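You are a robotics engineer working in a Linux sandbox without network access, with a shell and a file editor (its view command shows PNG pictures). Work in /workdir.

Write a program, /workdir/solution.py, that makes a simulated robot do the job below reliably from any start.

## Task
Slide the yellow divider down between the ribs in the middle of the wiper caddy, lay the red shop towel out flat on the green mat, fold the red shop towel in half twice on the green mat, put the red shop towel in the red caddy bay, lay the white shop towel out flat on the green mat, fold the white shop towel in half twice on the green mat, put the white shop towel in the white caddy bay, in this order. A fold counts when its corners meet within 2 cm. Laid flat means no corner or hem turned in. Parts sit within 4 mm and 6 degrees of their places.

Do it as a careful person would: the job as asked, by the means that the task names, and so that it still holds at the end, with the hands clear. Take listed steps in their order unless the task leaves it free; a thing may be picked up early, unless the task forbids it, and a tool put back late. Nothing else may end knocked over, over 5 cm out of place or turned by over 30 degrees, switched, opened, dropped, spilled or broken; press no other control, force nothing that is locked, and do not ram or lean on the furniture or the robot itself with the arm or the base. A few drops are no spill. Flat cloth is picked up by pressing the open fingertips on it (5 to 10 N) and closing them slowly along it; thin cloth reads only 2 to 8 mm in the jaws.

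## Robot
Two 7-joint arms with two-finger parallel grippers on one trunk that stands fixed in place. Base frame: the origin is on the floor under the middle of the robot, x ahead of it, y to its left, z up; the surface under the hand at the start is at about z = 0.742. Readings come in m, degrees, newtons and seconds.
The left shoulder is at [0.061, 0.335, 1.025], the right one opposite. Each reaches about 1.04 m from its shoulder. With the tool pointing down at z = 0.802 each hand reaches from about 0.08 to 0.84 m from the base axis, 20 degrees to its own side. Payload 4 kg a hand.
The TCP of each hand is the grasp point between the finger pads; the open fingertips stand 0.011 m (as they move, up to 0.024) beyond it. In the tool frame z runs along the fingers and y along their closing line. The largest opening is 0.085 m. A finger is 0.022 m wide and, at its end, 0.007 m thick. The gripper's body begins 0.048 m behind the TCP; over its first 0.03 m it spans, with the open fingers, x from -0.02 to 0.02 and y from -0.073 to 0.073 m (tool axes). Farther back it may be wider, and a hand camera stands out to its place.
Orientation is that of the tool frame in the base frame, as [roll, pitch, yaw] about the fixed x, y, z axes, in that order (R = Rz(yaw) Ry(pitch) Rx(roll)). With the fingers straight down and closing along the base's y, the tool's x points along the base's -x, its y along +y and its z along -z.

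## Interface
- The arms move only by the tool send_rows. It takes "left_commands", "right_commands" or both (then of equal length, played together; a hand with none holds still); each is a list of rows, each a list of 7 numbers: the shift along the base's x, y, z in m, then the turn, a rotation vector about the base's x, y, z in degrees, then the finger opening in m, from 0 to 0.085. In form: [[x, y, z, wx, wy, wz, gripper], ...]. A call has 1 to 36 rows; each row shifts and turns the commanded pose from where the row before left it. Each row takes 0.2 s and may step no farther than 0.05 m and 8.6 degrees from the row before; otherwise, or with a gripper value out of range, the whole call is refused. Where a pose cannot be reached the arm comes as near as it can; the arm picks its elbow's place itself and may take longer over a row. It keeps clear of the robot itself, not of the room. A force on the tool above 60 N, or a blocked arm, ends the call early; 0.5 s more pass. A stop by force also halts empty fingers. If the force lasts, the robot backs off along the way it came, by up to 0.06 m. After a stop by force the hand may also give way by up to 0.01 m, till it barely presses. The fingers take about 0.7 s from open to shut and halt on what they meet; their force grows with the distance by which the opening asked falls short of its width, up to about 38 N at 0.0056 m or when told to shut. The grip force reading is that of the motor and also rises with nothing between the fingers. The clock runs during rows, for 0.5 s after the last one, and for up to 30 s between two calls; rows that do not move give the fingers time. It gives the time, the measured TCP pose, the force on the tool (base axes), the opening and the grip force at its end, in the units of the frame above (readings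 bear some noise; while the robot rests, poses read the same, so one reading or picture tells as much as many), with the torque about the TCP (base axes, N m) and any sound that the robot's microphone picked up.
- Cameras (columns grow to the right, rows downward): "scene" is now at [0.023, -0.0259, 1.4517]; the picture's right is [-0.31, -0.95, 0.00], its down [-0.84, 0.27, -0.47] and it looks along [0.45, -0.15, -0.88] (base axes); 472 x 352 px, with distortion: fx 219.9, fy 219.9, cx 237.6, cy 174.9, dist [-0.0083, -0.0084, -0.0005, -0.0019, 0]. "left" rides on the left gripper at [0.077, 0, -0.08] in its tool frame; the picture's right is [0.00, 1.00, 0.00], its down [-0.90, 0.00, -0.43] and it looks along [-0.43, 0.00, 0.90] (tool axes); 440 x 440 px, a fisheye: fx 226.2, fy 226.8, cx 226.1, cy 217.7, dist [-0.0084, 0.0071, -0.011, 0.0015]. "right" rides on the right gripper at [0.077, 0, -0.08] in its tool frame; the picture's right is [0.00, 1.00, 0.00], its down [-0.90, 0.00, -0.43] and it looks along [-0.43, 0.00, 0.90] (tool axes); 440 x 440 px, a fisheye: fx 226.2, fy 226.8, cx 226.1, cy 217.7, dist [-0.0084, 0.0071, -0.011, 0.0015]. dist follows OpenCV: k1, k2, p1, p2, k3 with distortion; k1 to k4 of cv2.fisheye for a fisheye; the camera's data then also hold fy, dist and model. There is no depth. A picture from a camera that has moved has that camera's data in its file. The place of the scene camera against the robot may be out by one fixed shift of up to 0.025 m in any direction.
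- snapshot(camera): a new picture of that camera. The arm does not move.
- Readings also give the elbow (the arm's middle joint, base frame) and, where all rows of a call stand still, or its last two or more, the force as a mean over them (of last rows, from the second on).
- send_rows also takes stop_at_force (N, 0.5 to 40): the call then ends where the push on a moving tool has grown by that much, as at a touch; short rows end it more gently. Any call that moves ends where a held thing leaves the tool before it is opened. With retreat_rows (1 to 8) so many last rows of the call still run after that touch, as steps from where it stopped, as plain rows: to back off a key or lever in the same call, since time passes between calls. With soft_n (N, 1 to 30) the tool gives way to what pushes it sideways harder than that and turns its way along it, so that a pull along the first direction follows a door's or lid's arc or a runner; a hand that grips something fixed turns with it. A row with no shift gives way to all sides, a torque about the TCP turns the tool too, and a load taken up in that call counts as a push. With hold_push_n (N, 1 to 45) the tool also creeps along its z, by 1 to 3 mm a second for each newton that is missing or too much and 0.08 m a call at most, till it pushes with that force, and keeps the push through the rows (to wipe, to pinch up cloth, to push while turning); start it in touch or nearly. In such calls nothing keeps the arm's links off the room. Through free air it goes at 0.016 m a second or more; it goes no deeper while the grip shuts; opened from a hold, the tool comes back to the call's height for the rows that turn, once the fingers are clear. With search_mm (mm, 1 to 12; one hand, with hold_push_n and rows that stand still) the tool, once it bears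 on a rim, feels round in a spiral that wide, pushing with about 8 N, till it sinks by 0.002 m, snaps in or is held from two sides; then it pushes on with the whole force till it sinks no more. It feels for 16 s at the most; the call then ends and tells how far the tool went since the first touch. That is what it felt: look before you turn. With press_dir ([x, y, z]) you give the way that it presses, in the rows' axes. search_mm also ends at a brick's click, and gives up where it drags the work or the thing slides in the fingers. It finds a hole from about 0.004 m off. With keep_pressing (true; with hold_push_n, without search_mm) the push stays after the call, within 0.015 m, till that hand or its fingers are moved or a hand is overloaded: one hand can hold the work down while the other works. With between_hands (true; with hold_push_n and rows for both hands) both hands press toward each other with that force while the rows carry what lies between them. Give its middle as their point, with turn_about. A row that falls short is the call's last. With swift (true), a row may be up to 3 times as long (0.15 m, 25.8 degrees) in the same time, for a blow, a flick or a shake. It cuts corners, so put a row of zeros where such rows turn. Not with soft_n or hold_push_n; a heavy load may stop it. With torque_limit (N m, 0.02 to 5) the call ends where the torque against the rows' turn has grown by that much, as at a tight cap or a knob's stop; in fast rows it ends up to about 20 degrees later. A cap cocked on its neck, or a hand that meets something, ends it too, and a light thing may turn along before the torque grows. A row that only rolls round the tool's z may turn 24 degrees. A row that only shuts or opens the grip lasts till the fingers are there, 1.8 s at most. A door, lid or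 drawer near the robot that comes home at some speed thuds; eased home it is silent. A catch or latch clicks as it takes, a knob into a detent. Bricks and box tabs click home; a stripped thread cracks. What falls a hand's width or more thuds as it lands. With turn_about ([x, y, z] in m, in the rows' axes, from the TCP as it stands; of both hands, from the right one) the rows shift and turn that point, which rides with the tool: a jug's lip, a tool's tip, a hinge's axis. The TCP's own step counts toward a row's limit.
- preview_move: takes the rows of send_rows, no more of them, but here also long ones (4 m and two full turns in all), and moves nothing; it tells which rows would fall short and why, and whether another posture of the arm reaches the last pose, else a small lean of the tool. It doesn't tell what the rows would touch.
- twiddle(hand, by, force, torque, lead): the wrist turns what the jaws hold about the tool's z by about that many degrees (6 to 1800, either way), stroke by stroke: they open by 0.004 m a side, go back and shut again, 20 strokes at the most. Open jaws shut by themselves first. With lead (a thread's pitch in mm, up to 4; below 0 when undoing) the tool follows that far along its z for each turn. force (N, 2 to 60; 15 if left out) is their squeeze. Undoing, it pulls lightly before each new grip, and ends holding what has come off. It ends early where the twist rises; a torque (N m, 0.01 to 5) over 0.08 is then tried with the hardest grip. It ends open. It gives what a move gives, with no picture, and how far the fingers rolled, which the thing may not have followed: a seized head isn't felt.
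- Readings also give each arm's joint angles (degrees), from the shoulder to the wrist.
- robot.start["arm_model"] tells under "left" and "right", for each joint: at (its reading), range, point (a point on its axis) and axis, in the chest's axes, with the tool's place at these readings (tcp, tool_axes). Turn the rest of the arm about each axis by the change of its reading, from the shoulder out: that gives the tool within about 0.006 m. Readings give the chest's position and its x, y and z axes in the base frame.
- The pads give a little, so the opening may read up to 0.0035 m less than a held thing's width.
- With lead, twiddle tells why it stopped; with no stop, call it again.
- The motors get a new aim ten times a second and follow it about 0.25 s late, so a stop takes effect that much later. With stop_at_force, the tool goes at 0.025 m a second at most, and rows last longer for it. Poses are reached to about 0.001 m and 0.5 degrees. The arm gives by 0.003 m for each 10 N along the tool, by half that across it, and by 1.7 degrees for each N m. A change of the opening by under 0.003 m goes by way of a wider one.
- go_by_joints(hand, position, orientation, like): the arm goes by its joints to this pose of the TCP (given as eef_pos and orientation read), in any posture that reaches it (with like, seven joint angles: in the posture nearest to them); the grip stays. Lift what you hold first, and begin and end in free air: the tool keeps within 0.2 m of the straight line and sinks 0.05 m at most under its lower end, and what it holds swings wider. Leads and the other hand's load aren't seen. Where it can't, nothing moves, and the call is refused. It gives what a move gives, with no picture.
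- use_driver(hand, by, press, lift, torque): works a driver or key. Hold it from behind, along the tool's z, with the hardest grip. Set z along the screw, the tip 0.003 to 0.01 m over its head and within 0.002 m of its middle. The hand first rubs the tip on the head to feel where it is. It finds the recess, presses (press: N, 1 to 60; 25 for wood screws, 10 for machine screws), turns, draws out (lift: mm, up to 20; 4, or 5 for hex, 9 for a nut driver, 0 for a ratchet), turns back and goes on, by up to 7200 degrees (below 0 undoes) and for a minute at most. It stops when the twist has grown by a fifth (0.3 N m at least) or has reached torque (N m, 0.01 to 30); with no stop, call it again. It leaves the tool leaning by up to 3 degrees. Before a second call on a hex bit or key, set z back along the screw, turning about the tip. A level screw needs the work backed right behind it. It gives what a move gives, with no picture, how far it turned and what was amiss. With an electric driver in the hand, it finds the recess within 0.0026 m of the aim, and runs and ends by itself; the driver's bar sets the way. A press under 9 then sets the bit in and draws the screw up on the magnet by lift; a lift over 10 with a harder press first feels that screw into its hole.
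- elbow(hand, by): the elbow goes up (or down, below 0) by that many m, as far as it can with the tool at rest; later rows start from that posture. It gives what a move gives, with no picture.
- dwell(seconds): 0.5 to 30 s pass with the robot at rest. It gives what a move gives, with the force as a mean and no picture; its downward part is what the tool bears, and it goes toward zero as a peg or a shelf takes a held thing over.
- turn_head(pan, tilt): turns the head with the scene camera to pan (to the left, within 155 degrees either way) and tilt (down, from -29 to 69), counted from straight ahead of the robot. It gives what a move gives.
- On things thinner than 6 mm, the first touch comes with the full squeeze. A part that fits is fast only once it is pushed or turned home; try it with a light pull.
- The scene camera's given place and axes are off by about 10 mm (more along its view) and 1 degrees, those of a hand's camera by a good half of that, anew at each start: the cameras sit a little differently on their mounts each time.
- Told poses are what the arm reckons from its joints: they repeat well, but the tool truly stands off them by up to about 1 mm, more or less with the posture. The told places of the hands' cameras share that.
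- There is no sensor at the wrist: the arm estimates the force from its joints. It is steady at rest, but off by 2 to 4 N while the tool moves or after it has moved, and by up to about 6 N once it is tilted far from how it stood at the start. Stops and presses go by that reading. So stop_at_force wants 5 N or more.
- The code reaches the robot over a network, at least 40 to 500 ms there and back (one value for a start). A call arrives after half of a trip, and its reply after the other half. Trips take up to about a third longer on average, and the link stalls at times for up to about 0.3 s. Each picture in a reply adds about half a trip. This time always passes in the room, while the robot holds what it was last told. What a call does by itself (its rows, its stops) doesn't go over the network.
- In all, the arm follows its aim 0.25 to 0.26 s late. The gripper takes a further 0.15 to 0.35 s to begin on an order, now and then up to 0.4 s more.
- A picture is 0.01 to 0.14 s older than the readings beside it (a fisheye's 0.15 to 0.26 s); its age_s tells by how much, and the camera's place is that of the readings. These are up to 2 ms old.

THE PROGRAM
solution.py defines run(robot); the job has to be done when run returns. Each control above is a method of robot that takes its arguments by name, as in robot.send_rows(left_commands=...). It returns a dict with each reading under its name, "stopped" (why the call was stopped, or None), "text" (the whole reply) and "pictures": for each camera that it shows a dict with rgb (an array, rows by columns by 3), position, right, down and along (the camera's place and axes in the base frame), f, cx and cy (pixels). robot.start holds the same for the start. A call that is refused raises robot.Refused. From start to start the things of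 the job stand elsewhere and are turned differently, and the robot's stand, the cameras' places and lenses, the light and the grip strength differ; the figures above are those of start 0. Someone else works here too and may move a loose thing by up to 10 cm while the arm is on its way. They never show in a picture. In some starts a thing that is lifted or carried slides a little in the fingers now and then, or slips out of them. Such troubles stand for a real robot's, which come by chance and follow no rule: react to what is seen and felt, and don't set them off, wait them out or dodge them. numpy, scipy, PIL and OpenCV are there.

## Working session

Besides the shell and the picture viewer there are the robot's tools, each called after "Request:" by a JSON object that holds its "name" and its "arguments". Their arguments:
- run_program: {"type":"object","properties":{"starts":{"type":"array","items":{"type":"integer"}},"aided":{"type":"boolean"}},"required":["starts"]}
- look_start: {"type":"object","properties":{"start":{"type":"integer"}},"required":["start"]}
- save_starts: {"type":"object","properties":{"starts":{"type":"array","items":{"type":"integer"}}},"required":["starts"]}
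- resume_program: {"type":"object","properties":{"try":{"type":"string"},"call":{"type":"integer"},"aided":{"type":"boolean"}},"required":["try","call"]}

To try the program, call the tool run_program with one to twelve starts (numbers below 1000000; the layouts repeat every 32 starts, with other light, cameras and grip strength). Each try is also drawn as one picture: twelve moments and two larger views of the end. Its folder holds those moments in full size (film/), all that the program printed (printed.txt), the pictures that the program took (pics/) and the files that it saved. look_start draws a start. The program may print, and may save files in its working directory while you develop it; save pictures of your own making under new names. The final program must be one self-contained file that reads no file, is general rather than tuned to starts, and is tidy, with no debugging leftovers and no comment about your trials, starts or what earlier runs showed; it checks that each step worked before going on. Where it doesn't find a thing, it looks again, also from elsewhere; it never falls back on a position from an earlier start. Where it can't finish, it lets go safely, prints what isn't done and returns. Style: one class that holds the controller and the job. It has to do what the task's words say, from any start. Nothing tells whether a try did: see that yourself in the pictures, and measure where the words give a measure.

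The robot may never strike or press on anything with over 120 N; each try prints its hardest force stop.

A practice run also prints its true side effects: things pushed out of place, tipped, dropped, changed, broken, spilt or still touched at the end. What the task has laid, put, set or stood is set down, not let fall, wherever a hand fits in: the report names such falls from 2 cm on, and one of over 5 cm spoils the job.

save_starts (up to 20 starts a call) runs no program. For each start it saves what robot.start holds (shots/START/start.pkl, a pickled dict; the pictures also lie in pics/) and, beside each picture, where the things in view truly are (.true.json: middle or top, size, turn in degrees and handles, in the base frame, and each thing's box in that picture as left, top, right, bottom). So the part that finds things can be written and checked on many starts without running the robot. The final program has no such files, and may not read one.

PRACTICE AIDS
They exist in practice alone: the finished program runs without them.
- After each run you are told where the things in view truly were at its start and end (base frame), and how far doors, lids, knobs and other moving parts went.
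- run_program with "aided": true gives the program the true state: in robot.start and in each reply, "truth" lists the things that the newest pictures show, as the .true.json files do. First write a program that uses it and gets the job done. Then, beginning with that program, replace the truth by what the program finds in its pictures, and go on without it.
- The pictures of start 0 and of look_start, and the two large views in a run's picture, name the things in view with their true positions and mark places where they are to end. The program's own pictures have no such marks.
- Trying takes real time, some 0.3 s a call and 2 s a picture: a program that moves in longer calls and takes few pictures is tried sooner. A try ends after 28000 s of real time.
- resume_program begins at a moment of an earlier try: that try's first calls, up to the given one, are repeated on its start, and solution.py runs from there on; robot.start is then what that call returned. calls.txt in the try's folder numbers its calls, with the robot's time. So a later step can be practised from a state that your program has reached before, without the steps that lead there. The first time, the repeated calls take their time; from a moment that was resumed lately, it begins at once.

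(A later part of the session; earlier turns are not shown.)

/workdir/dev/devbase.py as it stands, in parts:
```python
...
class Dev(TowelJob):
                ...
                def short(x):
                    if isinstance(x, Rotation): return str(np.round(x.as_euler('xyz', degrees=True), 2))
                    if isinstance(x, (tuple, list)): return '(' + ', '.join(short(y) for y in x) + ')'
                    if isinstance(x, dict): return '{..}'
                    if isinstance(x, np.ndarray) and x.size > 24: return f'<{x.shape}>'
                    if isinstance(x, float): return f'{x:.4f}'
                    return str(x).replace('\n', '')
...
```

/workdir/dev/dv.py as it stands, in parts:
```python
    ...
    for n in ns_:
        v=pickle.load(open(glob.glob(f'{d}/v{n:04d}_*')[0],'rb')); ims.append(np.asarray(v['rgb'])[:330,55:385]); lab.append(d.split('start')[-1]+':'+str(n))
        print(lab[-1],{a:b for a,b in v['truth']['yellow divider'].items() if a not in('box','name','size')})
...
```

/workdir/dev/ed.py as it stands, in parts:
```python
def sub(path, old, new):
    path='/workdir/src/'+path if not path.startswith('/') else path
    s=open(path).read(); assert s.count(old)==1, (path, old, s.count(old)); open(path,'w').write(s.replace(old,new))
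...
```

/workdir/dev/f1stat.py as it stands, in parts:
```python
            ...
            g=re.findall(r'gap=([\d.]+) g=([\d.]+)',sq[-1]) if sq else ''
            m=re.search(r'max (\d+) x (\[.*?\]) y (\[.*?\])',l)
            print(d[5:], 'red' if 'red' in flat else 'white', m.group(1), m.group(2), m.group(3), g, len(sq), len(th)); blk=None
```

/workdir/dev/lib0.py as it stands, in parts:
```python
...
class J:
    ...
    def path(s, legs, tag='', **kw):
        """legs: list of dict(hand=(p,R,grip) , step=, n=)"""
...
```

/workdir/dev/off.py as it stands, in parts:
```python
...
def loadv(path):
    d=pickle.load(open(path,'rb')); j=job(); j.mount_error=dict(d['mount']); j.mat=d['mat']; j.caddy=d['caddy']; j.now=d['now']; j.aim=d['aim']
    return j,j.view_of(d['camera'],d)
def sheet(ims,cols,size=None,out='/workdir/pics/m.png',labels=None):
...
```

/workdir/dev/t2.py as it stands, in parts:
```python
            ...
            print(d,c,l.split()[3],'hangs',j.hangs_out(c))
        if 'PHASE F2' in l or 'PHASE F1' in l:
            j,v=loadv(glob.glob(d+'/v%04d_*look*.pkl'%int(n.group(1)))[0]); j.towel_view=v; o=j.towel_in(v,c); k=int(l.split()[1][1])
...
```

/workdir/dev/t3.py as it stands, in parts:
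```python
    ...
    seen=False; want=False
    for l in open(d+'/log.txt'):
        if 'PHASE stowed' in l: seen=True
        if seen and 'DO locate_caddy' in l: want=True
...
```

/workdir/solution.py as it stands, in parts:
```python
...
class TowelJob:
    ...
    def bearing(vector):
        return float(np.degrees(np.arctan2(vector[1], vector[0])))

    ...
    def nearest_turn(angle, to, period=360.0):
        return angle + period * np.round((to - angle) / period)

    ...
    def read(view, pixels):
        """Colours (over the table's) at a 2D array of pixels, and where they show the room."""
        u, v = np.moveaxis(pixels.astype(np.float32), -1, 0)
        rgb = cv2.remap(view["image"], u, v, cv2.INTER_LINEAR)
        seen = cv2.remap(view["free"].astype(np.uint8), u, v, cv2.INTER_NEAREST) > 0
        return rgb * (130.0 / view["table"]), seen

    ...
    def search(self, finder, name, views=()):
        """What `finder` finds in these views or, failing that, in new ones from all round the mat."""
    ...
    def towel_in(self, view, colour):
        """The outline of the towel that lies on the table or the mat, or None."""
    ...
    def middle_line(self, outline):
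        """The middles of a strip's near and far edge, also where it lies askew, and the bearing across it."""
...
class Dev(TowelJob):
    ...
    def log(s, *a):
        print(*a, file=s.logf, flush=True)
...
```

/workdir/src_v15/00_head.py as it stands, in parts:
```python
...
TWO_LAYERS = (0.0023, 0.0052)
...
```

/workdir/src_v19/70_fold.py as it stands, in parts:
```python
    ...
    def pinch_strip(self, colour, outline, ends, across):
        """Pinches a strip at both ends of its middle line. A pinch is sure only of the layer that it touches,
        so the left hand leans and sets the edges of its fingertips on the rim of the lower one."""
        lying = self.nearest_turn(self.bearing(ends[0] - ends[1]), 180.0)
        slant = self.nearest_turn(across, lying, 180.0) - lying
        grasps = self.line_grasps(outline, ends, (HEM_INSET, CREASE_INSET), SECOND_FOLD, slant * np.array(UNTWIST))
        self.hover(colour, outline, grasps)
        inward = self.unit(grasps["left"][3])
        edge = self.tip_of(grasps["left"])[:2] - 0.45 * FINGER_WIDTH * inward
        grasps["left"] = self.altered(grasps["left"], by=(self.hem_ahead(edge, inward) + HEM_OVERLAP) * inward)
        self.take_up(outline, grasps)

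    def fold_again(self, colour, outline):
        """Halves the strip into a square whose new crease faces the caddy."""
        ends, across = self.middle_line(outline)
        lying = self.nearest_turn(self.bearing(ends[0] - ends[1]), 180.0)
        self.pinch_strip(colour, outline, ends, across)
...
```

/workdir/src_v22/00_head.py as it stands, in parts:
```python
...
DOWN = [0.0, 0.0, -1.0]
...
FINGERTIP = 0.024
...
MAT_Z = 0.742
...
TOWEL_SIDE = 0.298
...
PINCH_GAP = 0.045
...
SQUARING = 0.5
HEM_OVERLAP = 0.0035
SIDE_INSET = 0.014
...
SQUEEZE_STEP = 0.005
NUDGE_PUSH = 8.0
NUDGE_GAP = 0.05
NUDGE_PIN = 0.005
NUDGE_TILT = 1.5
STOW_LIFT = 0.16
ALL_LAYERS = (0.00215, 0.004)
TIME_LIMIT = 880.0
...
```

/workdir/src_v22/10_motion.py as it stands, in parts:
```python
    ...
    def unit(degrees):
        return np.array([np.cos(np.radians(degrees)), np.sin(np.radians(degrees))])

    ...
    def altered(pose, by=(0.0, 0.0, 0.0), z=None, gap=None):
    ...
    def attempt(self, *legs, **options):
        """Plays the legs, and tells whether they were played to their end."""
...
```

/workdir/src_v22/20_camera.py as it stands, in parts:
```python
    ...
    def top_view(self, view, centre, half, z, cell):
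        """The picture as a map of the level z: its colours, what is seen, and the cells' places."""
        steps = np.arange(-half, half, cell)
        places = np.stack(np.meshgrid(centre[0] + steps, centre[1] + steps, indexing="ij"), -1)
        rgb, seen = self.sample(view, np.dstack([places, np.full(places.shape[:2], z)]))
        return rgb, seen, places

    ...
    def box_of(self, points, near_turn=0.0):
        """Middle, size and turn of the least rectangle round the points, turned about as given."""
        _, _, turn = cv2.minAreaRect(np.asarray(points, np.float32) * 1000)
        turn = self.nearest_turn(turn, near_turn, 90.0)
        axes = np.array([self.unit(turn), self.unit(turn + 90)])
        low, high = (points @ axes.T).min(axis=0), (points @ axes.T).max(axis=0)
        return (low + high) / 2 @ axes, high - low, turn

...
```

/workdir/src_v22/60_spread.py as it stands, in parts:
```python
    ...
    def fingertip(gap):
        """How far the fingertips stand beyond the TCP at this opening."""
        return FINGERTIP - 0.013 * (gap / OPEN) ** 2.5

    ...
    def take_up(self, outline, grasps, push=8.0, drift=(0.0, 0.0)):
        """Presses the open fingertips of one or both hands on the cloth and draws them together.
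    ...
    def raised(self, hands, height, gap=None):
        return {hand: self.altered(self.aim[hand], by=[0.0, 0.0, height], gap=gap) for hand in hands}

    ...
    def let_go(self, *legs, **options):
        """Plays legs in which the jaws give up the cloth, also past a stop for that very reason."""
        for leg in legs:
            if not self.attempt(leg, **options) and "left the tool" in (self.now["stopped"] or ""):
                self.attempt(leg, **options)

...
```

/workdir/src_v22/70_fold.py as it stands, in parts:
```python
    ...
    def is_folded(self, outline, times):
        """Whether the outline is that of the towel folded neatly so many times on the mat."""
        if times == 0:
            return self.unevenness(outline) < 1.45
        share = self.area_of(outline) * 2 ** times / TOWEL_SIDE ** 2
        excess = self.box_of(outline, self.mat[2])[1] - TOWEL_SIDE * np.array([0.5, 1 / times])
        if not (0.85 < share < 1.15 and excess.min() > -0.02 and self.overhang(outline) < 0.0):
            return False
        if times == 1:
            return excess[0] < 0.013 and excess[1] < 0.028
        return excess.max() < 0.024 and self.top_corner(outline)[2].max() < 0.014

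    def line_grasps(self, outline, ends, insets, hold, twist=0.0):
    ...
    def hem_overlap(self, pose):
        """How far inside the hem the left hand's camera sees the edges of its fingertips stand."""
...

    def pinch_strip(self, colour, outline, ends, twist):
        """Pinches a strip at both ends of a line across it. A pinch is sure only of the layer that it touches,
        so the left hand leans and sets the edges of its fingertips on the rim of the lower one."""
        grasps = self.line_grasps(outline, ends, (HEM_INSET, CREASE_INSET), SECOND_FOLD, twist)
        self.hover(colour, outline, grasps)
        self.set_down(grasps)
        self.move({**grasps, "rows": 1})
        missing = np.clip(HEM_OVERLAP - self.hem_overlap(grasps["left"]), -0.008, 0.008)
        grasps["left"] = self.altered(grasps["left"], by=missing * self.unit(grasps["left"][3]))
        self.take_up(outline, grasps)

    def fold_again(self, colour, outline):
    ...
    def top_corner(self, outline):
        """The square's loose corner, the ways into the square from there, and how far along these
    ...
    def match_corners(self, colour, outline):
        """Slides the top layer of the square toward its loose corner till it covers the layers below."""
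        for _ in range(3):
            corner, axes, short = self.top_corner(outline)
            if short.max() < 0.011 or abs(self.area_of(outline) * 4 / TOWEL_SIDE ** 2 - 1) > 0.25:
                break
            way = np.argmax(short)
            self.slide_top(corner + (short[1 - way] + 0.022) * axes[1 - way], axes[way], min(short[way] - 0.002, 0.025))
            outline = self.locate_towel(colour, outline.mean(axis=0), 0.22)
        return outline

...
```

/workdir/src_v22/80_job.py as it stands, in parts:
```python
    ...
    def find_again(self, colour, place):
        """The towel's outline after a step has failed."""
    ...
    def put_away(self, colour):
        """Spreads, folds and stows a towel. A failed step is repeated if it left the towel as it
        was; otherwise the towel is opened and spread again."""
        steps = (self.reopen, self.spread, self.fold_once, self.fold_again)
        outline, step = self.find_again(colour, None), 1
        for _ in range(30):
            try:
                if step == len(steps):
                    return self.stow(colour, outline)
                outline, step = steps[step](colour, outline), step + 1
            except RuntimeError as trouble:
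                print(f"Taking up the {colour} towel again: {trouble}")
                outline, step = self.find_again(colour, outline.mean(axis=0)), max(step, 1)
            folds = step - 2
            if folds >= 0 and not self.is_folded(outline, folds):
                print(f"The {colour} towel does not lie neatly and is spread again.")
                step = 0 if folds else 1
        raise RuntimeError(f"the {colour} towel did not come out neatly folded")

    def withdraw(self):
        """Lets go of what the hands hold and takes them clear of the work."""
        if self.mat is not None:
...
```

View /workdir/pics/m.png

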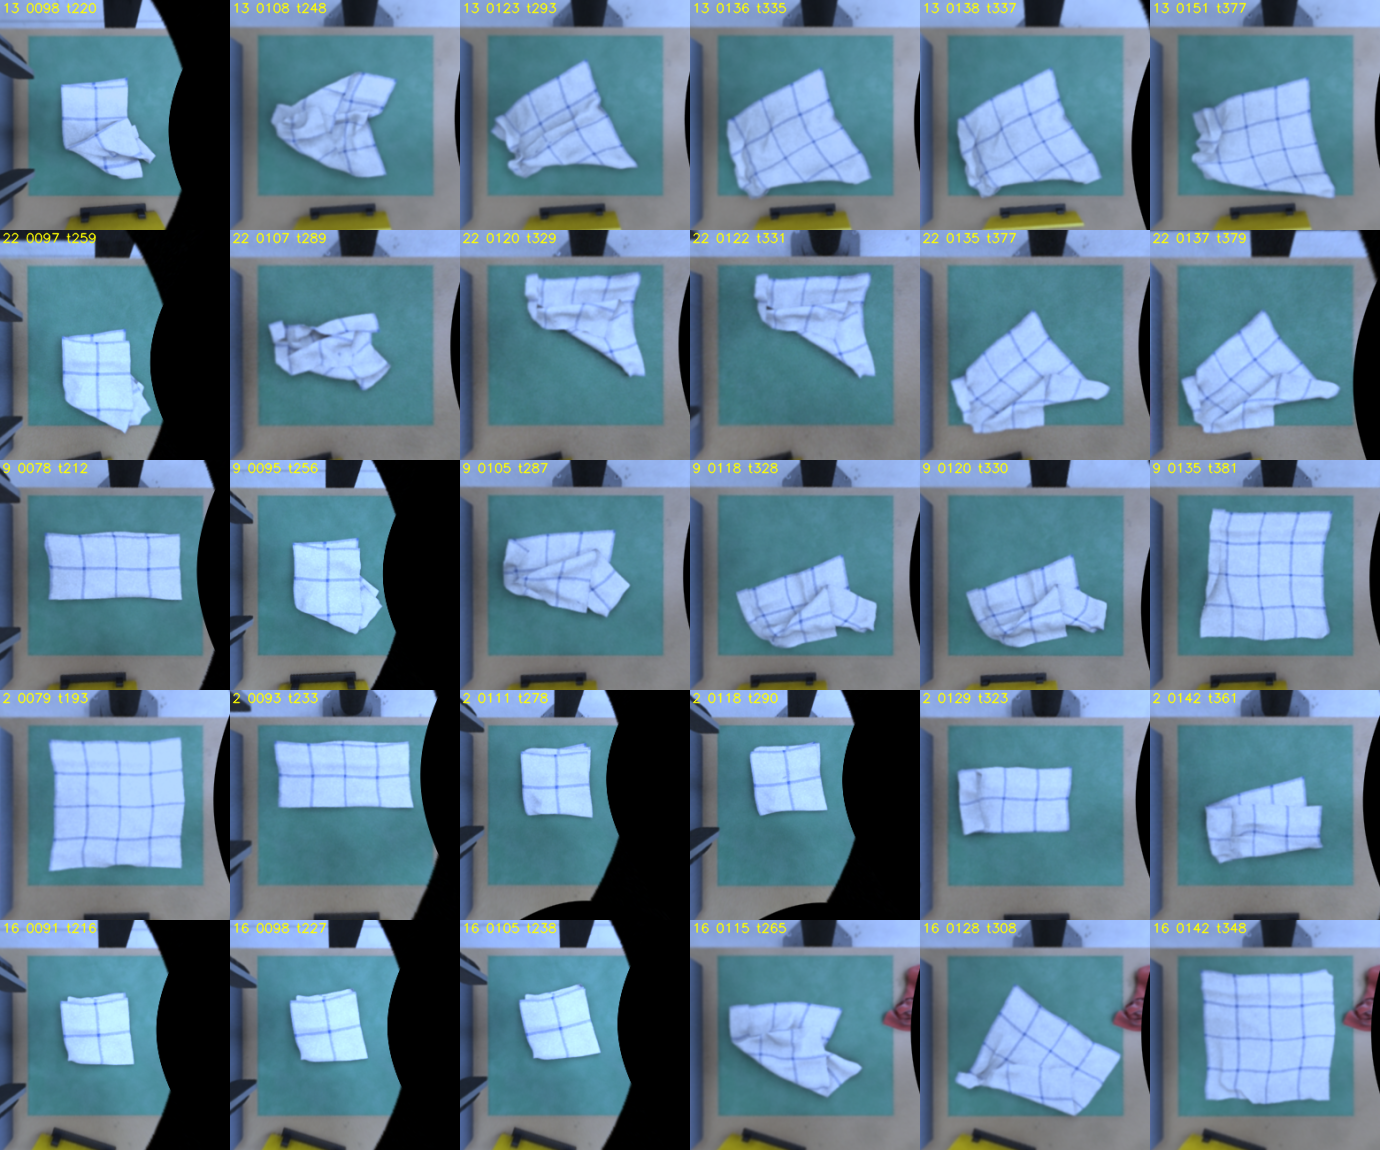

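```bash
cd /workdir && cat > /tmp/g.py <<'E'
import glob,re,sys
sys.path.insert(0,'dev')
from off import *
rows=[]
for d in sorted(glob.glob('runs/09[3-9]_*')):
    try: L=open(d+'/log.txt').read().split('\n')
    except: continue
    var=[l for l in L if 'VAR' in l]
    for i,l in enumerate(L):
        if 'DO fold_again' in l:
            res=None; st=None
            for m in L[i:i+140]:
                if ('PHASE square' in m or 'PHASE F2' in m) and res is None: res=m.strip()
                if 'PHASE stowed' in m and st is None: st=m.strip()
            col='?'; tr=None
            for m in L[i::-1]:
                k=re.search(r"TRUTH seen (red|white) (\[\[.*?\]\])",m)
                if k: col=k.group(1); break
                k=re.search(r"TRUTH seen (red|white)",m)
                if k: col=k.group(1); break
            n=None
            for m in L[i::-1]:
                k=re.match(r"\[(\d+)\] shoot right look",m)
                if k: n=int(k.group(1)); break
            sk=[m.split('=')[-1].strip() for m in L[:i] if 'skew_of' in m][-4:]
            try:
                j,v=loadv(glob.glob(f'{d}/v{n:04d}_*')[0]); o=j.towel_in(v,col)
                ends,across=j.middle_line(o); lying=j.nearest_turn(j.bearing(ends[0]-ends[1]),180.0); slant=j.nearest_turn(across,lying,180.0)-lying
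            except Exception as e: slant=99
            if res: rows.append((col,d[5:],round(slant,1),sk[-3:],res[res.find('max'):][:52],(st or '')[13:65]))
for r in sorted(rows): print(*r)
E
python3 /tmp/g.py; for b in 093 094 095 096 097; do f=$(ls -d runs/${b}_* | head -1); echo $b; grep -h '^SQUARING\|^UNTWIST\|^STRAIGHTEN\|^SKEW\|^VARY' -A0 $f/solution.py | tr '\n' ' ' | cut -c1-300; echo; done
```

```text
red 093_start15 1.7 [] max 193 x [-66  41 105 -80] y [-18   2  34 -20] z [  
red 094_start1 2.7 [] max 39 x [  2  12  -2 -12] y [  1  20 -10 -12] z [   
red 094_start10 4.3 [] max 66 x [ 26  24 -15 -34] y [  8  16 -10 -14] z [   
red 094_start15 1.3 [] max 200 x [-75 102  68 -96] y [-26   4  47 -25] z [  
red 094_start17 2.2 [] max 54 x [ 21  19 -13 -27] y [  9  16 -13 -12] z [   
red 094_start7 3.2 [] max 23 x [  5   9  -1 -14] y [ -7   1   3   3] z [   max 24 x [  6   4   2 -12] y [ 11  -3  -4  -3] z [  
red 095_start0 2.6 [] max 14 x [ -2   4   2  -4] y [ -8   1   5   2] z [   
red 095_start1 5.0 [] max 31 x [ 15   1 -15  -2] y [-11   4  -4  11] z [   
red 095_start15 2.2 [] max 166 x [-76  74  76 -76] y [-23 -10  44 -11] z [  
red 095_start17 1.7 [] max 18 x [ -3  10  -0  -6] y [-10   2   4   3] z [   
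red 095_start7 2.9 [] max 17 x [  1   9  -3  -6] y [ -6  -3   5   5] z [   
red 096_start0 3.1 ['0.0070', '-0.0075', '-0.0075'] max 20 x [ -1  11  -0  -9] y [ -6   0   6  -0] z [   
red 096_start1 2.4 ['-0.0104', '-0.0047', '-0.0047'] max 16 x [ -7  -3   5   4] y [ -7  -1   3   4] z [   
red 096_start15 3.3 ['-0.0230', '-0.0080', '-0.0080'] max 29 x [-10   2  16  -8] y [ -4   7  -9   5] z [   
red 096_start17 3.2 ['0.0029', '-0.0049', '-0.0049'] max 20 x [ -7  10  -1  -3] y [-10   0   4   4] z [   max 105 x [-44 -26  35  36] y [ 36  24 -32 -28] z [ 
red 096_start23 3.6 ['-0.0079', '-0.0084', '-0.0084'] max 14 x [  2   6  -2  -8] y [ -5   1   2   2] z [   
red 096_start7 2.7 ['-0.0010', '-0.0038', '-0.0038'] max 12 x [  3   3  -1  -4] y [ -6  -1   3   3] z [   
red 097_start0 2.2 ['-0.0137', '-0.0131', '-0.0131'] max 19 x [ -4   5   2  -3] y [-10   7   1   3] z [   
red 097_start1 2.5 ['-0.0272', '-0.0082', '-0.0082'] max 12 x [  0   2   2  -4] y [ -3   7  -5   2] z [   max 183 x [-51 -40  -1  92] y [ 54  50 -43 -60] z [ 
red 097_start17 2.9 ['-0.0160', '-0.0115', '-0.0115'] max 28 x [ -1   3  10 -11] y [ -2   6 -11   7] z [   max 309 x [ 77  75 -49 -103] y [-52 -139  78 113] z 
red 097_start23 2.6 ['0.0054', '0.0004', '0.0004'] max 19 x [ -1   1   9 -10] y [ -6   2   4   0] z [   
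red 097_start27 2.8 ['-0.0216', '-0.0219', '-0.0219'] max 32 x [ -8  -8  18  -2] y [ -6   8 -10   8] z [   max 196 x [-71 -54  30  96] y [ 46  41 -35 -53] z [ 
red 097_start7 5.4 ['0.0252', '-0.0033', '-0.0033'] max 66 x [ 32  23 -26 -28] y [ 13  13 -13 -14] z [   
red 098_start64 -1.7 ['-0.0188', '-0.0199', '-0.0199'] max 83 x [-22  37  25 -39] y [-24  21  16 -13] z [   
red 098_start65 3.0 ['-0.0015', '-0.0117', '-0.0117'] max 11 x [ -1   1   4  -3] y [ -7  -1   3   4] z [   max 29 x [  1   3   8 -13] y [ -3  -2  12  -8] z [  
red 098_start70 2.2 ['-0.0118', '-0.0046', '-0.0046'] max 50 x [ -9  24  -6 -10] y [-14  22  -4  -4] z [   
red 098_start71 2.1 ['0.0143', '-0.0142', '-0.0142'] max 21 x [ -8   8   4  -4] y [-11   4   4   3] z [   max 28 x [ -1  13   0 -12] y [ -2   4   6  -8] z [  
red 098_start72 1.8 ['-0.0201', '-0.0175', '-0.0175'] max 13 x [  4   1   2  -6] y [ -5  -1   4   3] z [   max 23 x [  2  -9  14  -8] y [ -0   0   4  -4] z [  
red 098_start73 2.8 ['0.0093', '-0.0066', '-0.0066'] max 21 x [  3   7   1 -11] y [ -4   6   4  -6] z [   max 39 x [ -5  -1  21 -14] y [ -3  -2  10  -6] z [  
red 098_start78 2.0 ['-0.0001', '-0.0101', '-0.0101'] max 18 x [  1  10  -3  -8] y [ -6   2   2   2] z [   max 24 x [ -2   0  12 -10] y [-10  -0  10   1] z [  
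red 098_start79 -4.2 ['0.0189', '0.0096', '0.0096'] max 64 x [-25 -13  -1  38] y [ -0   5  -8   4] z [   
red 098_start79 2.8 ['-0.0306', '-0.0158', '-0.0158'] max 13 x [ -3   5   2  -3] y [ -6   4   2   1] z [   
red 098_start82 3.0 ['-0.0046', '-0.0101', '-0.0101'] max 33 x [  1  17  -2 -16] y [ -6   2   4   1] z [   max 42 x [ -3  19   5 -21] y [ -7   5   8  -7] z [  
red 098_start86 2.2 ['0.0023', '-0.0086', '-0.0086'] max 17 x [  1   7   3 -10] y [ -7   2   4   1] z [   max 28 x [ -7   8  12 -13] y [ -4   2   6  -6] z [  
red 098_start87 2.9 ['-0.0119', '-0.0088', '-0.0088'] max 15 x [ -4   6   4  -4] y [ -8   2   4   2] z [   
white 094_start13 -4.6 [] max 31 x [-13  -5  11   8] y [-10   4  10  -4] z [   
white 094_start2 -2.8 [] max 26 x [-14  -2   4  10] y [ -8  12  -5   1] z [   
white 094_start3 -4.9 [] max 79 x [-42 -11  32  20] y [-18   6  10   2] z [   
white 094_start5 -4.6 [] max 26 x [-16  -2   8   9] y [ -4  -0   4   0] z [   
white 094_start9 -3.6 [] max 52 x [-28   4  14  10] y [-22   8   8   5] z [   
white 095_start13 -4.8 [] max 69 x [-34  14  19   0] y [-26  15  18  -7] z [   
white 095_start14 -3.0 [] max 29 x [-13  -5   3  15] y [ -5   2   2   1] z [   
white 095_start16 -3.8 [] max 20 x [-10  -4   8   6] y [ -4  -2   4   1] z [   
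white 095_start2 -4.3 [] max 48 x [-14 -11  19   7] y [ -8 -18  20   6] z [   
white 095_start3 -3.6 [] max 23 x [-12  -4   6  10] y [ -4   2   2   0] z [   
white 095_start5 -3.6 [] max 30 x [-15 -11  14  11] y [ -6  -0   4   2] z [   
white 095_start9 -3.9 [] max 84 x [-44  23  32 -11] y [-14   4  20 -10] z [   
white 096_start14 -3.0 ['0.0126', '0.0071', '0.0071'] max 16 x [ -7  -4   5   5] y [ -4  -5   6   2] z [   
white 096_start16 -3.4 ['0.0079', '0.0131', '0.0131'] max 21 x [-12  -2   7   6] y [ -5   1   3   1] z [   
white 096_start2 -2.5 ['0.0262', '0.0053', '0.0053'] max 24 x [ -4  -7  -5  17] y [ -6   6  -4   6] z [   
white 096_start5 -3.7 ['-0.0028', '0.0061', '0.0061'] max 28 x [-12  -3  14   2] y [ -3   6   6 -10] z [   max 32 x [ -9  -7  15   1] y [-10   6   8  -4] z [ 1
white 097_start14 -3.6 ['0.0210', '0.0043', '0.0043'] max 175 x [-76  48  90 -62] y [-20   2  38 -20] z [  
white 097_start16 -3.5 ['0.0160', '0.0098', '0.0098'] max 21 x [-11  -5   5  10] y [ -6   3   6  -2] z [   
white 097_start19 -3.4 ['0.0393', '0.0281', '0.0281'] max 168 x [-84  84  60 -59] y [-23 -23  52  -6] z [  
white 097_start2 -3.6 ['-0.0102', '0.0099', '0.0099'] max 22 x [-10  -2   0  12] y [ -2   4  -8   4] z [   max 93 x [-45 -31  42  35] y [ 10 -19  11  -3] z [ 4
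white 097_start5 -2.7 ['0.0380', '0.0132', '0.0132'] max 22 x [ -6  -9  10   5] y [ -7   8   8  -8] z [   
white 097_start9 -3.1 ['-0.0029', '0.0083', '0.0083'] max 24 x [-14   8   2   4] y [ -2 -10   8   4] z [   
white 098_start65 -4.2 ['-0.0133', '0.0112', '0.0112'] max 35 x [-17  -6   8  16] y [ -7   5  -1   4] z [   
white 098_start71 -3.2 ['0.0064', '0.0006', '0.0006'] max 23 x [ -4  -6  -4  14] y [ -8   7  -3   5] z [   
white 098_start72 -3.2 ['0.0558', '0.0034', '0.0034'] max 22 x [ -8  -8   8   8] y [-10   4   6   1] z [   
white 098_start73 -3.0 ['-0.0044', '0.0038', '0.0038'] max 27 x [-10  -8   4  15] y [ -6   0   3   2] z [   
white 098_start78 -3.0 ['0.0007', '0.0124', '0.0124'] max 224 x [-99  49 119 -69] y [-10 -28  40  -2] z [  
white 098_start82 -3.1 ['0.0155', '0.0027', '0.0027'] max 27 x [ -7  -7  -1  15] y [-10   6  -2   6] z [   
white 098_start86 -3.1 ['0.0044', '0.0077', '0.0077'] max 24 x [-10  -6   8   9] y [ -0 -12   7   6] z [   
white 098_start86 -2.5 ['-0.0204', '-0.0003', '-0.0003'] max 39 x [-22   1  13   8] y [-10   2   7   2] z [   
white 099_start1 -3.2 ['0.0048', '0.0197', '0.0197'] max 25 x [-12  -6   6  12] y [ -5   2   3   0] z [   max 15 x [ -6  -2   6   2] y [  0   0   7  -7] z [  
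white 099_start13 -3.7 ['-0.0131', '-0.0049', '-0.0049'] max 195 x [-96  97  79 -79] y [-23   7  39 -23] z [  
white 099_start14 -2.5 ['0.0062', '0.0063', '0.0063'] max 33 x [-12  -7   1  19] y [ -2   4  -8   4] z [   
white 099_start16 -3.0 ['0.0501', '0.0107', '0.0107'] max 22 x [-10  -8   8  10] y [ -6   0   2   4] z [   
white 099_start18 -3.4 ['0.0421', '0.0187', '0.0187'] max 27 x [-13  -4   4  14] y [ -4   2   4  -0] z [   max 25 x [-10  -8  10   8] y [  4  -0   9 -12] z [  
white 099_start19 -3.0 ['-0.0058', '0.0022', '0.0022'] max 34 x [-11 -13   4  20] y [ -4  -2  -0   6] z [   max 21 x [ -4  -6   7   3] y [  3   0   8 -12] z [ 1
white 099_start2 -3.6 ['0.0085', '0.0099', '0.0099'] max 19 x [-10  -2   4   8] y [ -5   4   5  -3] z [   
white 099_start22 -4.1 ['-0.0030', '-0.0008', '-0.0008'] max 192 x [-84  44  98 -58] y [-18 -11  40 -11] z [  
white 099_start3 -3.3 ['0.0002', '0.0111', '0.0111'] max 21 x [-11  -7  10   7] y [ -4   2  -0   2] z [   max 28 x [-15  -9  11  12] y [ -3  -2   3   2] z [  
white 099_start5 -3.2 ['0.0108', '0.0092', '0.0092'] max 22 x [-11  -3   3  11] y [ -4   4   1  -1] z [   max 31 x [-14  -8   8  12] y [  5   1   6 -11] z [  
white 099_start7 -3.2 ['0.0042', '0.0030', '0.0030'] max 27 x [-14  -7  10  11] y [ -4   4   1  -1] z [   max 46 x [-16  -9   5  20] y [ 10   9  -1 -18] z [  
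white 099_start9 -3.3 ['0.0110', '0.0085', '0.0085'] max 164 x [-73  42  82 -50] y [-18  -3  37 -15] z [  
093
SKEW = {"red": 0.012, "white": -0.003} -- STRAIGHTEN = 1.5 -- VARY = dict(SET=(1, [dict(SECOND_FOLD=dict(SECOND_FOLD, hang=h)) for h in ((27.0, 6.0), (27.0, -8.0))]), HEM_INSET=(2, [0.008, 0.010, 0.009])) 

094
SKEW = {"red": 0.012, "white": -0.003} -- STRAIGHTEN = 1.5 -- VARY = dict(SET=(1, [dict(SECOND_FOLD=dict(SECOND_FOLD, hang=h)) for h in ((27.0, 6.0), (27.0, -8.0))]), PULL_BACK=(2, [0.012, 0.006, 0.012]), HEM_INSET=(2, [0.010, 0.010, 0.012])) 

095
SKEW = {"red": 0.012, "white": -0.003} UNTWIST = (1.8, 1.8) -- STRAIGHTEN = 1.5 -- VARY = dict(UNTWIST=(1, [(1.8, 1.8), (1.8, 3.5)]), HEM_OVERLAP=(2, [0.006, 0.008])) 

096
SKEW = 0.009 -- UNTWIST = (1.8, 1.8) -- STRAIGHTEN = 1.5 -- VARY = dict(VEER=(1, [3.5, 7.0])) 

097
SKEW = 0.009 -- UNTWIST = 1.8 SQUARING = 0.5 -- STRAIGHTEN = 1.5 -- VARY = dict(SQUARING=(1, [0.45, 0.9])) 
```

```bash
cd /workdir && cat dev/ed.py; grep -n "def which" -A12 dev/*.py | head -30; cat > /tmp/e.py <<'E'
import sys; sys.path.insert(0,'dev')
from ed import *
sub('src/70_fold.py','''        if times == 1:
            return excess[0] < 0.013 and excess[1] < 0.028
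        return excess.max() < 0.024 and self.top_corner(outline)[2].max() < 0.014
''','''        return (excess < ([0.013, 0.028] if times == 1 else 0.026)).all()

    def corners_meet(self, colour, outline, slack):
        """Whether the square's outline and its stripes show its four corners close together."""
        excess = self.box_of(outline, self.mat[2])[1].max() - TOWEL_SIDE / 2
        return excess < SQUARE_EXCESS[colour] + slack and self.top_corner(outline)[2].max() < 0.019 + slack
''')
sub('src/70_fold.py','''        missing = np.clip(HEM_OVERLAP - self.hem_overlap(grasps["left"]), -0.008, 0.008)
        grasps["left"] = self.altered(grasps["left"], by=missing * self.unit(grasps["left"][3]))
        self.take_up(outline, grasps)
''','''        inward = self.unit(grasps["left"][3])
        missing = np.clip(HEM_OVERLAP - self.hem_overlap(grasps["left"]), -0.008, 0.008)
        self.take_up(outline, {**grasps, "left": self.altered(grasps["left"], by=missing * inward)})
        for outward in (0.003, 0.006):
            if self.holds_two_layers("left"):
                break
            self.smooth_pleat("left")
            self.take_up(outline, {"left": self.altered(grasps["left"], by=(missing - outward) * inward)})
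''')
sub('src/70_fold.py','''    def pinch_strip(self''','''    def holds_two_layers(self, hand):
        """Whether the jaws read a pleat of two layers, which a harder grip presses thinner."""
        return self.gap(hand) + 0.00002 * (self.now[hand + "_grasp_force"] - 30) > TWO_LAYERS

    def smooth_pleat(self, hand):
        """Undoes a pinch: the fingers bear on the cloth while they part, and then rise."""
        parting = [{hand: self.altered(self.aim[hand], by=[0.0, 0.0, self.fingertip(gap) - FINGERTIP], gap=gap)}
                   for gap in np.linspace(0.0, PINCH_GAP, 10)[1:]]
        self.attempt({**self.raised([hand], 0.0), "rows": 4}, *parting, {"rows": 3}, hold_push_n=7, press_dir=DOWN)
        self.let_go({**self.raised([hand], 0.012, PINCH_GAP), "step": 0.006})

    def pinch_strip(self''')
sub('src/70_fold.py','min(short[way] - 0.002, 0.025)','min(short[way] - 0.002, 0.022)')
sub('src/80_job.py','''        outline, step = self.find_again(colour, None), 1
''','''        outline, step, slack = self.find_again(colour, None), 1, 0.0
''')
sub('src/80_job.py','''            if folds >= 0 and not self.is_folded(outline, folds):
                print(f"The {colour} towel does not lie neatly and is spread again.")
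                step = 0 if folds else 1
''','''            if folds >= 0 and not self.is_folded(outline, folds):
                print(f"The {colour} towel does not lie neatly and is spread again.")
                step = 0 if folds else 1
            elif folds == 2 and not self.corners_meet(colour, outline, slack):
                print(f"The corners of the {colour} towel do not meet, so it is spread again.")
                step, slack = 0, slack + 0.002
''')
for a,b in (('HEM_OVERLAP = 0.0035','HEM_OVERLAP = 0.002'),('NUDGE_PUSH = 8.0','NUDGE_PUSH = 10.0'),('NUDGE_GAP = 0.05\n','NUDGE_GAP = 0.05\n'),('NUDGE_PIN = 0.005','NUDGE_PIN = 0.006'),('NUDGE_TILT = 1.5','NUDGE_TILT = 2.2'),('STOW_LIFT = 0.16','STOW_LIFT = 0.125'),('ALL_LAYERS =','TWO_LAYERS = 0.0019\nSQUARE_EXCESS = {"red": 0.015, "white": 0.021}\nALL_LAYERS =')):
    sub('src/00_head.py',a,b)
E
python3 /tmp/e.py; cat src/10_motion.py | sed -n 1,184p
```

```text
def sub(path, old, new):
    path='/workdir/src/'+path if not path.startswith('/') else path
    s=open(path).read(); assert s.count(old)==1, (path, old, s.count(old)); open(path,'w').write(s.replace(old,new))
def cut(path, start, end, new):
    path='/workdir/src/'+path if not path.startswith('/') else path
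    s=open(path).read(); a=s.index(start); b=s.index(end,a) if end else len(s); open(path,'w').write(s[:a]+new+s[b:])
dev/which.py:2:def which(robot):
dev/which.py-3-    p = np.array(robot.start['left_eef_pos'])
dev/which.py-4-    return min(STARTS, key=lambda k: np.linalg.norm(p - STARTS[k]))
    # ------------------------------------------------------------------ poses

    @staticmethod
    def rotation(pose):
        lean = Rotation.from_rotvec([-pose[5], pose[4], 0.0], degrees=True)
        return lean * Rotation.from_euler("z", pose[3], degrees=True) * POINTING_DOWN

    @staticmethod
    def unit(degrees):
        return np.array([np.cos(np.radians(degrees)), np.sin(np.radians(degrees))])

    @staticmethod
    def bearing(vector):
        return float(np.degrees(np.arctan2(vector[1], vector[0])))

    @staticmethod
    def nearest_turn(angle, to, period=360.0):
        return angle + period * np.round((to - angle) / period)

    @staticmethod
    def altered(pose, by=(0.0, 0.0, 0.0), z=None, gap=None):
        pose = np.array(pose, float)
        pose[:len(by)] += by
        if z is not None:
            pose[2] = z
        if gap is not None:
            pose[6] = gap
        return pose

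    def pose_of(self, at, rotation, near_yaw, gap):
        up = -rotation.apply([0.0, 0.0, 1.0])
        lean = np.degrees(np.arccos(np.clip(up[2], -1, 1))) * up[:2] / (np.hypot(*up[:2]) + 1e-12)
        pose = np.r_[at, 0.0, lean, gap]
        yaw = (self.rotation(pose).inv() * rotation).as_rotvec(degrees=True)[2]
        pose[3] = self.nearest_turn(-yaw, near_yaw)
        return pose

    def measured(self, hand, near_yaw=None, gap=None):
        rotation = Rotation.from_euler("xyz", self.now[hand + "_orientation"], degrees=True)
        if near_yaw is None:
            near_yaw, gap = self.aim[hand][3], self.aim[hand][6]
        return self.pose_of(self.now[hand + "_eef_pos"], rotation, near_yaw, gap)

    @staticmethod
    def tipping(axis):
        """The least rotation that takes the vertical onto the line of this axis."""
        hinge = np.cross([0.0, 0.0, np.sign(axis[2])], axis)
        return Rotation.from_rotvec(hinge / np.sinc(np.arccos(min(abs(axis[2]), 1.0)) / np.pi))

    def turned(self, pose, turn, about):
        return self.pose_of(about + turn.apply(pose[:3] - about), turn * self.rotation(pose), pose[3], pose[6])

    def backed_off(self, pose, distance):
        return self.altered(pose, by=self.rotation(pose).apply([0.0, 0.0, -distance]))

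    def shortfall(self, hand, pose):
        """The shift that brings the wrist of this pose into the range that the arm serves."""
        arm = pose[:3] - self.rotation(pose).apply([0.0, 0.0, WRIST_TO_TCP]) - SHOULDER * [1.0, SIDE[hand], 1.0]
        length = np.linalg.norm(arm)
        return arm * (np.clip(length, *WRIST_RANGE) / length - 1.0)

    def overreach(self, hand, pose):
        return np.linalg.norm(self.shortfall(hand, pose))

    def within_reach(self, hand, pose):
        shift = self.shortfall(hand, pose)
        return self.altered(pose, by=shift * max(1.0 - 0.006 / (np.linalg.norm(shift) + 1e-9), 0.0))

    def reach(self, hand, at, yaw, gap, lean=(0.0, 0.0), pivot=FINGERTIP):
        """An upright hand at `at`, leaned as far as it takes about a point `pivot` below its TCP."""
        inward = SHOULDER[:2] * [1.0, SIDE[hand]] - np.asarray(at[:2])
        inward /= np.linalg.norm(inward)
        poses = []
        for more in sorted(range(-20, 46), key=abs):
            pose = np.r_[at, yaw, lean + more * inward, gap]
            pose[:3] -= self.rotation(pose).apply([0.0, 0.0, pivot]) + [0.0, 0.0, pivot]
            if not self.overreach(hand, pose):
                return pose
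            poses.append(pose)
        return min(poses, key=lambda pose: self.overreach(hand, pose))

    def gap(self, hand):
        return self.now[hand + "_finger_gap"]

    def force(self, hand):
        return np.array(self.now[hand + "_wrist_force"])

    # ------------------------------------------------------------------ moving

    def plan(self, legs):
        """Cuts legs into rows of poses. A leg holds a pose for each hand that moves, and may hold
        `step` (m a row), `rows` (the least number) and `ramp` (the opening changes gradually)."""
        hands = [hand for hand in HANDS if any(hand in leg for leg in legs)]
        tracks = {hand: [self.aim[hand]] for hand in hands}
        for leg in legs:
            ends = {hand: (tracks[hand][-1], leg.get(hand, tracks[hand][-1])) for hand in hands}
            count = leg.get("rows", 1)
            for start, end in ends.values():
                turn = abs(end[3] - start[3]) + np.linalg.norm(end[4:6] - start[4:6])
                count = max(count, np.linalg.norm(end[:3] - start[:3]) / leg.get("step", 0.042),
                            turn / 8.2)
            count = int(np.ceil(count))
            for hand, (start, end) in ends.items():
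                for pose in np.linspace(start, end, count + 1)[1:]:
                    pose = self.within_reach(hand, pose) if hand in leg else pose
                    tracks[hand].append(pose if leg.get("ramp") else self.altered(pose, gap=end[6]))
        return tracks

    def rows_of(self, track):
        return [[*map(float, end[:3] - start[:3]),
                 *map(float, (self.rotation(end) * self.rotation(start).inv()).as_rotvec(degrees=True)),
                 float(np.clip(end[6], 0.0, OPEN))] for start, end in zip(track, track[1:])]

    def attempt(self, *legs, **options):
        """Plays the legs, and tells whether they were played to their end."""
        tracks = self.plan(legs)
        for first in range(0, len(next(iter(tracks.values()))) - 1, 36):
            parts = {hand: track[first:first + 37] for hand, track in tracks.items()}
            rows = {hand + "_commands": self.rows_of(part) for hand, part in parts.items()}
            self.now = self.robot.send_rows(**rows, **options)
            cut = bool(self.now["stopped"]) or "out of reach" in self.now["text"]
            for hand, part in parts.items():
                self.follow(hand, part, cut, "hold_push_n" in options)
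            if cut:
                return False
        return True

    def follow(self, hand, track, cut, pushed):
        """Keeps the aim in step with the robot's own commanded pose."""
        if cut:
            here = np.array(self.now[hand + "_eef_pos"])
            rotation = Rotation.from_euler("xyz", self.now[hand + "_orientation"], degrees=True)
            reached = min(track, key=lambda pose: np.linalg.norm(pose[:3] - here)
                          + 0.1 * (self.rotation(pose) * rotation.inv()).magnitude())
            self.aim[hand] = self.measured(hand, reached[3], reached[6])
            return
        self.aim[hand] = track[-1].copy()
        actual = self.measured(hand)
        if pushed:
            self.aim[hand][2] = actual[2] - 0.0008 * self.force(hand)[2]
        elif np.linalg.norm(self.force(hand)) < 3.5:
            if np.linalg.norm(actual[:3] - self.aim[hand][:3]) > 0.002:
                self.aim[hand][:3] = actual[:3]
            if np.linalg.norm(actual[3:6] - self.aim[hand][3:6]) > 0.8:
                self.aim[hand][3:6] = actual[3:6]

    def move(self, *legs, **options):
        if not self.attempt(*legs, **options):
            raise RuntimeError(self.now["stopped"] or "a pose was out of reach")

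    def parking(self, hand):
        """A pose out of the other arm's way."""
        return self.reach(hand, [0.45, 0.55 * SIDE[hand], MAT_Z + 0.27], 90.0 * SIDE[hand], OPEN)

    def unwind(self, hand):
        """Parks the hand by way of its joints, which brings the arm into its roomiest posture."""
        pose = self.parking(hand)
        orientation = self.rotation(pose).as_euler("xyz", degrees=True)
        try:
            self.now = self.robot.go_by_joints(hand=hand, position=pose[:3].tolist(),
                                               orientation=orientation.tolist(), like=PARKED_JOINTS)
        except self.robot.Refused:
            return
        self.aim[hand] = self.measured(hand, pose[3], self.aim[hand][6])

    def fly(self, settle=0, **goals):
        """Takes empty hands to their goals, rising clear of the things on the table first."""
        for last in (False, True):
            low = [hand for hand in goals if self.aim[hand][2] < TRAVEL_Z - 0.01]
            legs = [{hand: self.altered(self.aim[hand], z=TRAVEL_Z) for hand in low}] if low else []
            legs.append({hand: self.altered(goal, z=max(goal[2], TRAVEL_Z)) for hand, goal in goals.items()})
            if any(goal[2] < TRAVEL_Z for goal in goals.values()):
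                legs.append({**goals, "step": 0.03})
            if settle:
                legs.append({**goals, "rows": settle})
            if self.attempt(*legs):
                return
            if last or self.now["stopped"]:
                raise RuntimeError(self.now["stopped"] or "a pose was out of reach")
            self.attempt({hand: self.altered(self.aim[hand], z=max(self.aim[hand][2], TRAVEL_Z + 0.08))
                          for hand in goals})
            for hand in goals:
                self.unwind(hand)
Traceback (most recent call last):
  File "/tmp/e.py", line 3, in <module>
    sub('src/70_fold.py','''        if times == 1:
    ~~~^^^^^^^^^^^^^^^^^^^^^^^^^^^^^^^^^^^^^^^^^^^
  File "/workdir/dev/ed.py", line 3, in sub
    s=open(path).read(); assert s.count(old)==1, (path, old, s.count(old)); open(path,'w').write(s.replace(old,new))
      ~~~~^^^^^^
FileNotFoundError: [Errno 2] No such file or directory: '/workdir/src/src/70_fold.py'
```

```bash
cd /workdir && cat > /tmp/g2.py <<'E'
import glob,re,sys
sys.path.insert(0,'dev')
from off import *
ims=[];lab=[]
for d in sorted(glob.glob('runs/09[5-8]_*')):
    L=open(d+'/log.txt').read().split('\n')
    for i,l in enumerate(L):
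        if 'DO fold_again' in l:
            k=next((q for q in range(i,min(i+140,len(L))) if 'PHASE square' in L[q] or 'PHASE F2' in L[q]),None)
            if k is None: continue
            col=next(re.search(r"TRUTH seen (red|white)",m).group(1) for m in L[k::-1] if 'TRUTH seen' in m)
            mx=int(re.search(r'max (\d+)',L[k]).group(1))
            if col!='red' or mx>55: continue
            n=next(int(re.match(r"\[(\d+)\]",m).group(1)) for m in L[k::-1] if 'shoot right look' in m)
            j,v=loadv(glob.glob(f'{d}/v{n:04d}_*')[0]); o=j.towel_in(v,col); sz=(j.box_of(o,j.mat[2])[1]*1000).round()
            rgb,seen,pl=j.top_view(v,np.r_[o.mean(0),0],0.1,MAT_Z+0.004,0.0008)
            g=np.log(rgb[...,0]+3.); g=(g-np.median(g[70:180,70:180]))*350+140
            ims.append(np.dstack([g]*3)); lab.append(f'{mx} {sz}')
            print(mx,sz,d[5:],L[k][L[k].find('x ['):][:42])
o=np.argsort([int(l.split()[0]) for l in lab])
sheet([ims[k] for k in o],7,size=220,labels=[lab[k] for k in o])
E
python3 /tmp/g2.py | sort -n
```

```text
11 [155. 156.] 098_start65 x [ -1   1   4  -3] y [ -7  -1   3   4] z 
12 [154. 158.] 097_start1 x [  0   2   2  -4] y [ -3   7  -5   2] z 
12 [158. 161.] 096_start7 x [  3   3  -1  -4] y [ -6  -1   3   3] z 
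13 [154. 158.] 098_start79 x [ -3   5   2  -3] y [ -6   4   2   1] z 
13 [159. 156.] 098_start72 x [  4   1   2  -6] y [ -5  -1   4   3] z 
14 [156. 159.] 095_start0 x [ -2   4   2  -4] y [ -8   1   5   2] z 
14 [161. 154.] 096_start23 x [  2   6  -2  -8] y [ -5   1   2   2] z 
15 [155. 157.] 098_start87 x [ -4   6   4  -4] y [ -8   2   4   2] z 
16 [153. 158.] 096_start1 x [ -7  -3   5   4] y [ -7  -1   3   4] z 
17 [160. 161.] 095_start7 x [  1   9  -3  -6] y [ -6  -3   5   5] z 
17 [162. 156.] 098_start86 x [  1   7   3 -10] y [ -7   2   4   1] z 
18 [155. 158.] 095_start17 x [ -3  10  -0  -6] y [-10   2   4   3] z 
18 [157. 156.] 098_start78 x [  1  10  -3  -8] y [ -6   2   2   2] z 
19 [157. 161.] 097_start0 x [ -4   5   2  -3] y [-10   7   1   3] z 
19 [158. 158.] 097_start23 x [ -1   1   9 -10] y [ -6   2   4   0] z 
20 [154. 157.] 096_start17 x [ -7  10  -1  -3] y [-10   0   4   4] z 
20 [158. 158.] 096_start0 x [ -1  11  -0  -9] y [ -6   0   6  -0] z 
21 [160. 157.] 098_start71 x [ -8   8   4  -4] y [-11   4   4   3] z 
21 [161. 160.] 098_start73 x [  3   7   1 -11] y [ -4   6   4  -6] z 
28 [161. 155.] 097_start17 x [ -1   3  10 -11] y [ -2   6 -11   7] z 
29 [153. 158.] 096_start15 x [-10   2  16  -8] y [ -4   7  -9   5] z 
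31 [158. 162.] 095_start1 x [ 15   1 -15  -2] y [-11   4  -4  11] z 
32 [159. 157.] 097_start27 x [ -8  -8  18  -2] y [ -6   8 -10   8] z 
33 [168. 156.] 098_start82 x [  1  17  -2 -16] y [ -6   2   4   1] z 
50 [164. 182.] 098_start70 x [ -9  24  -6 -10] y [-14  22  -4  -4] z 
```

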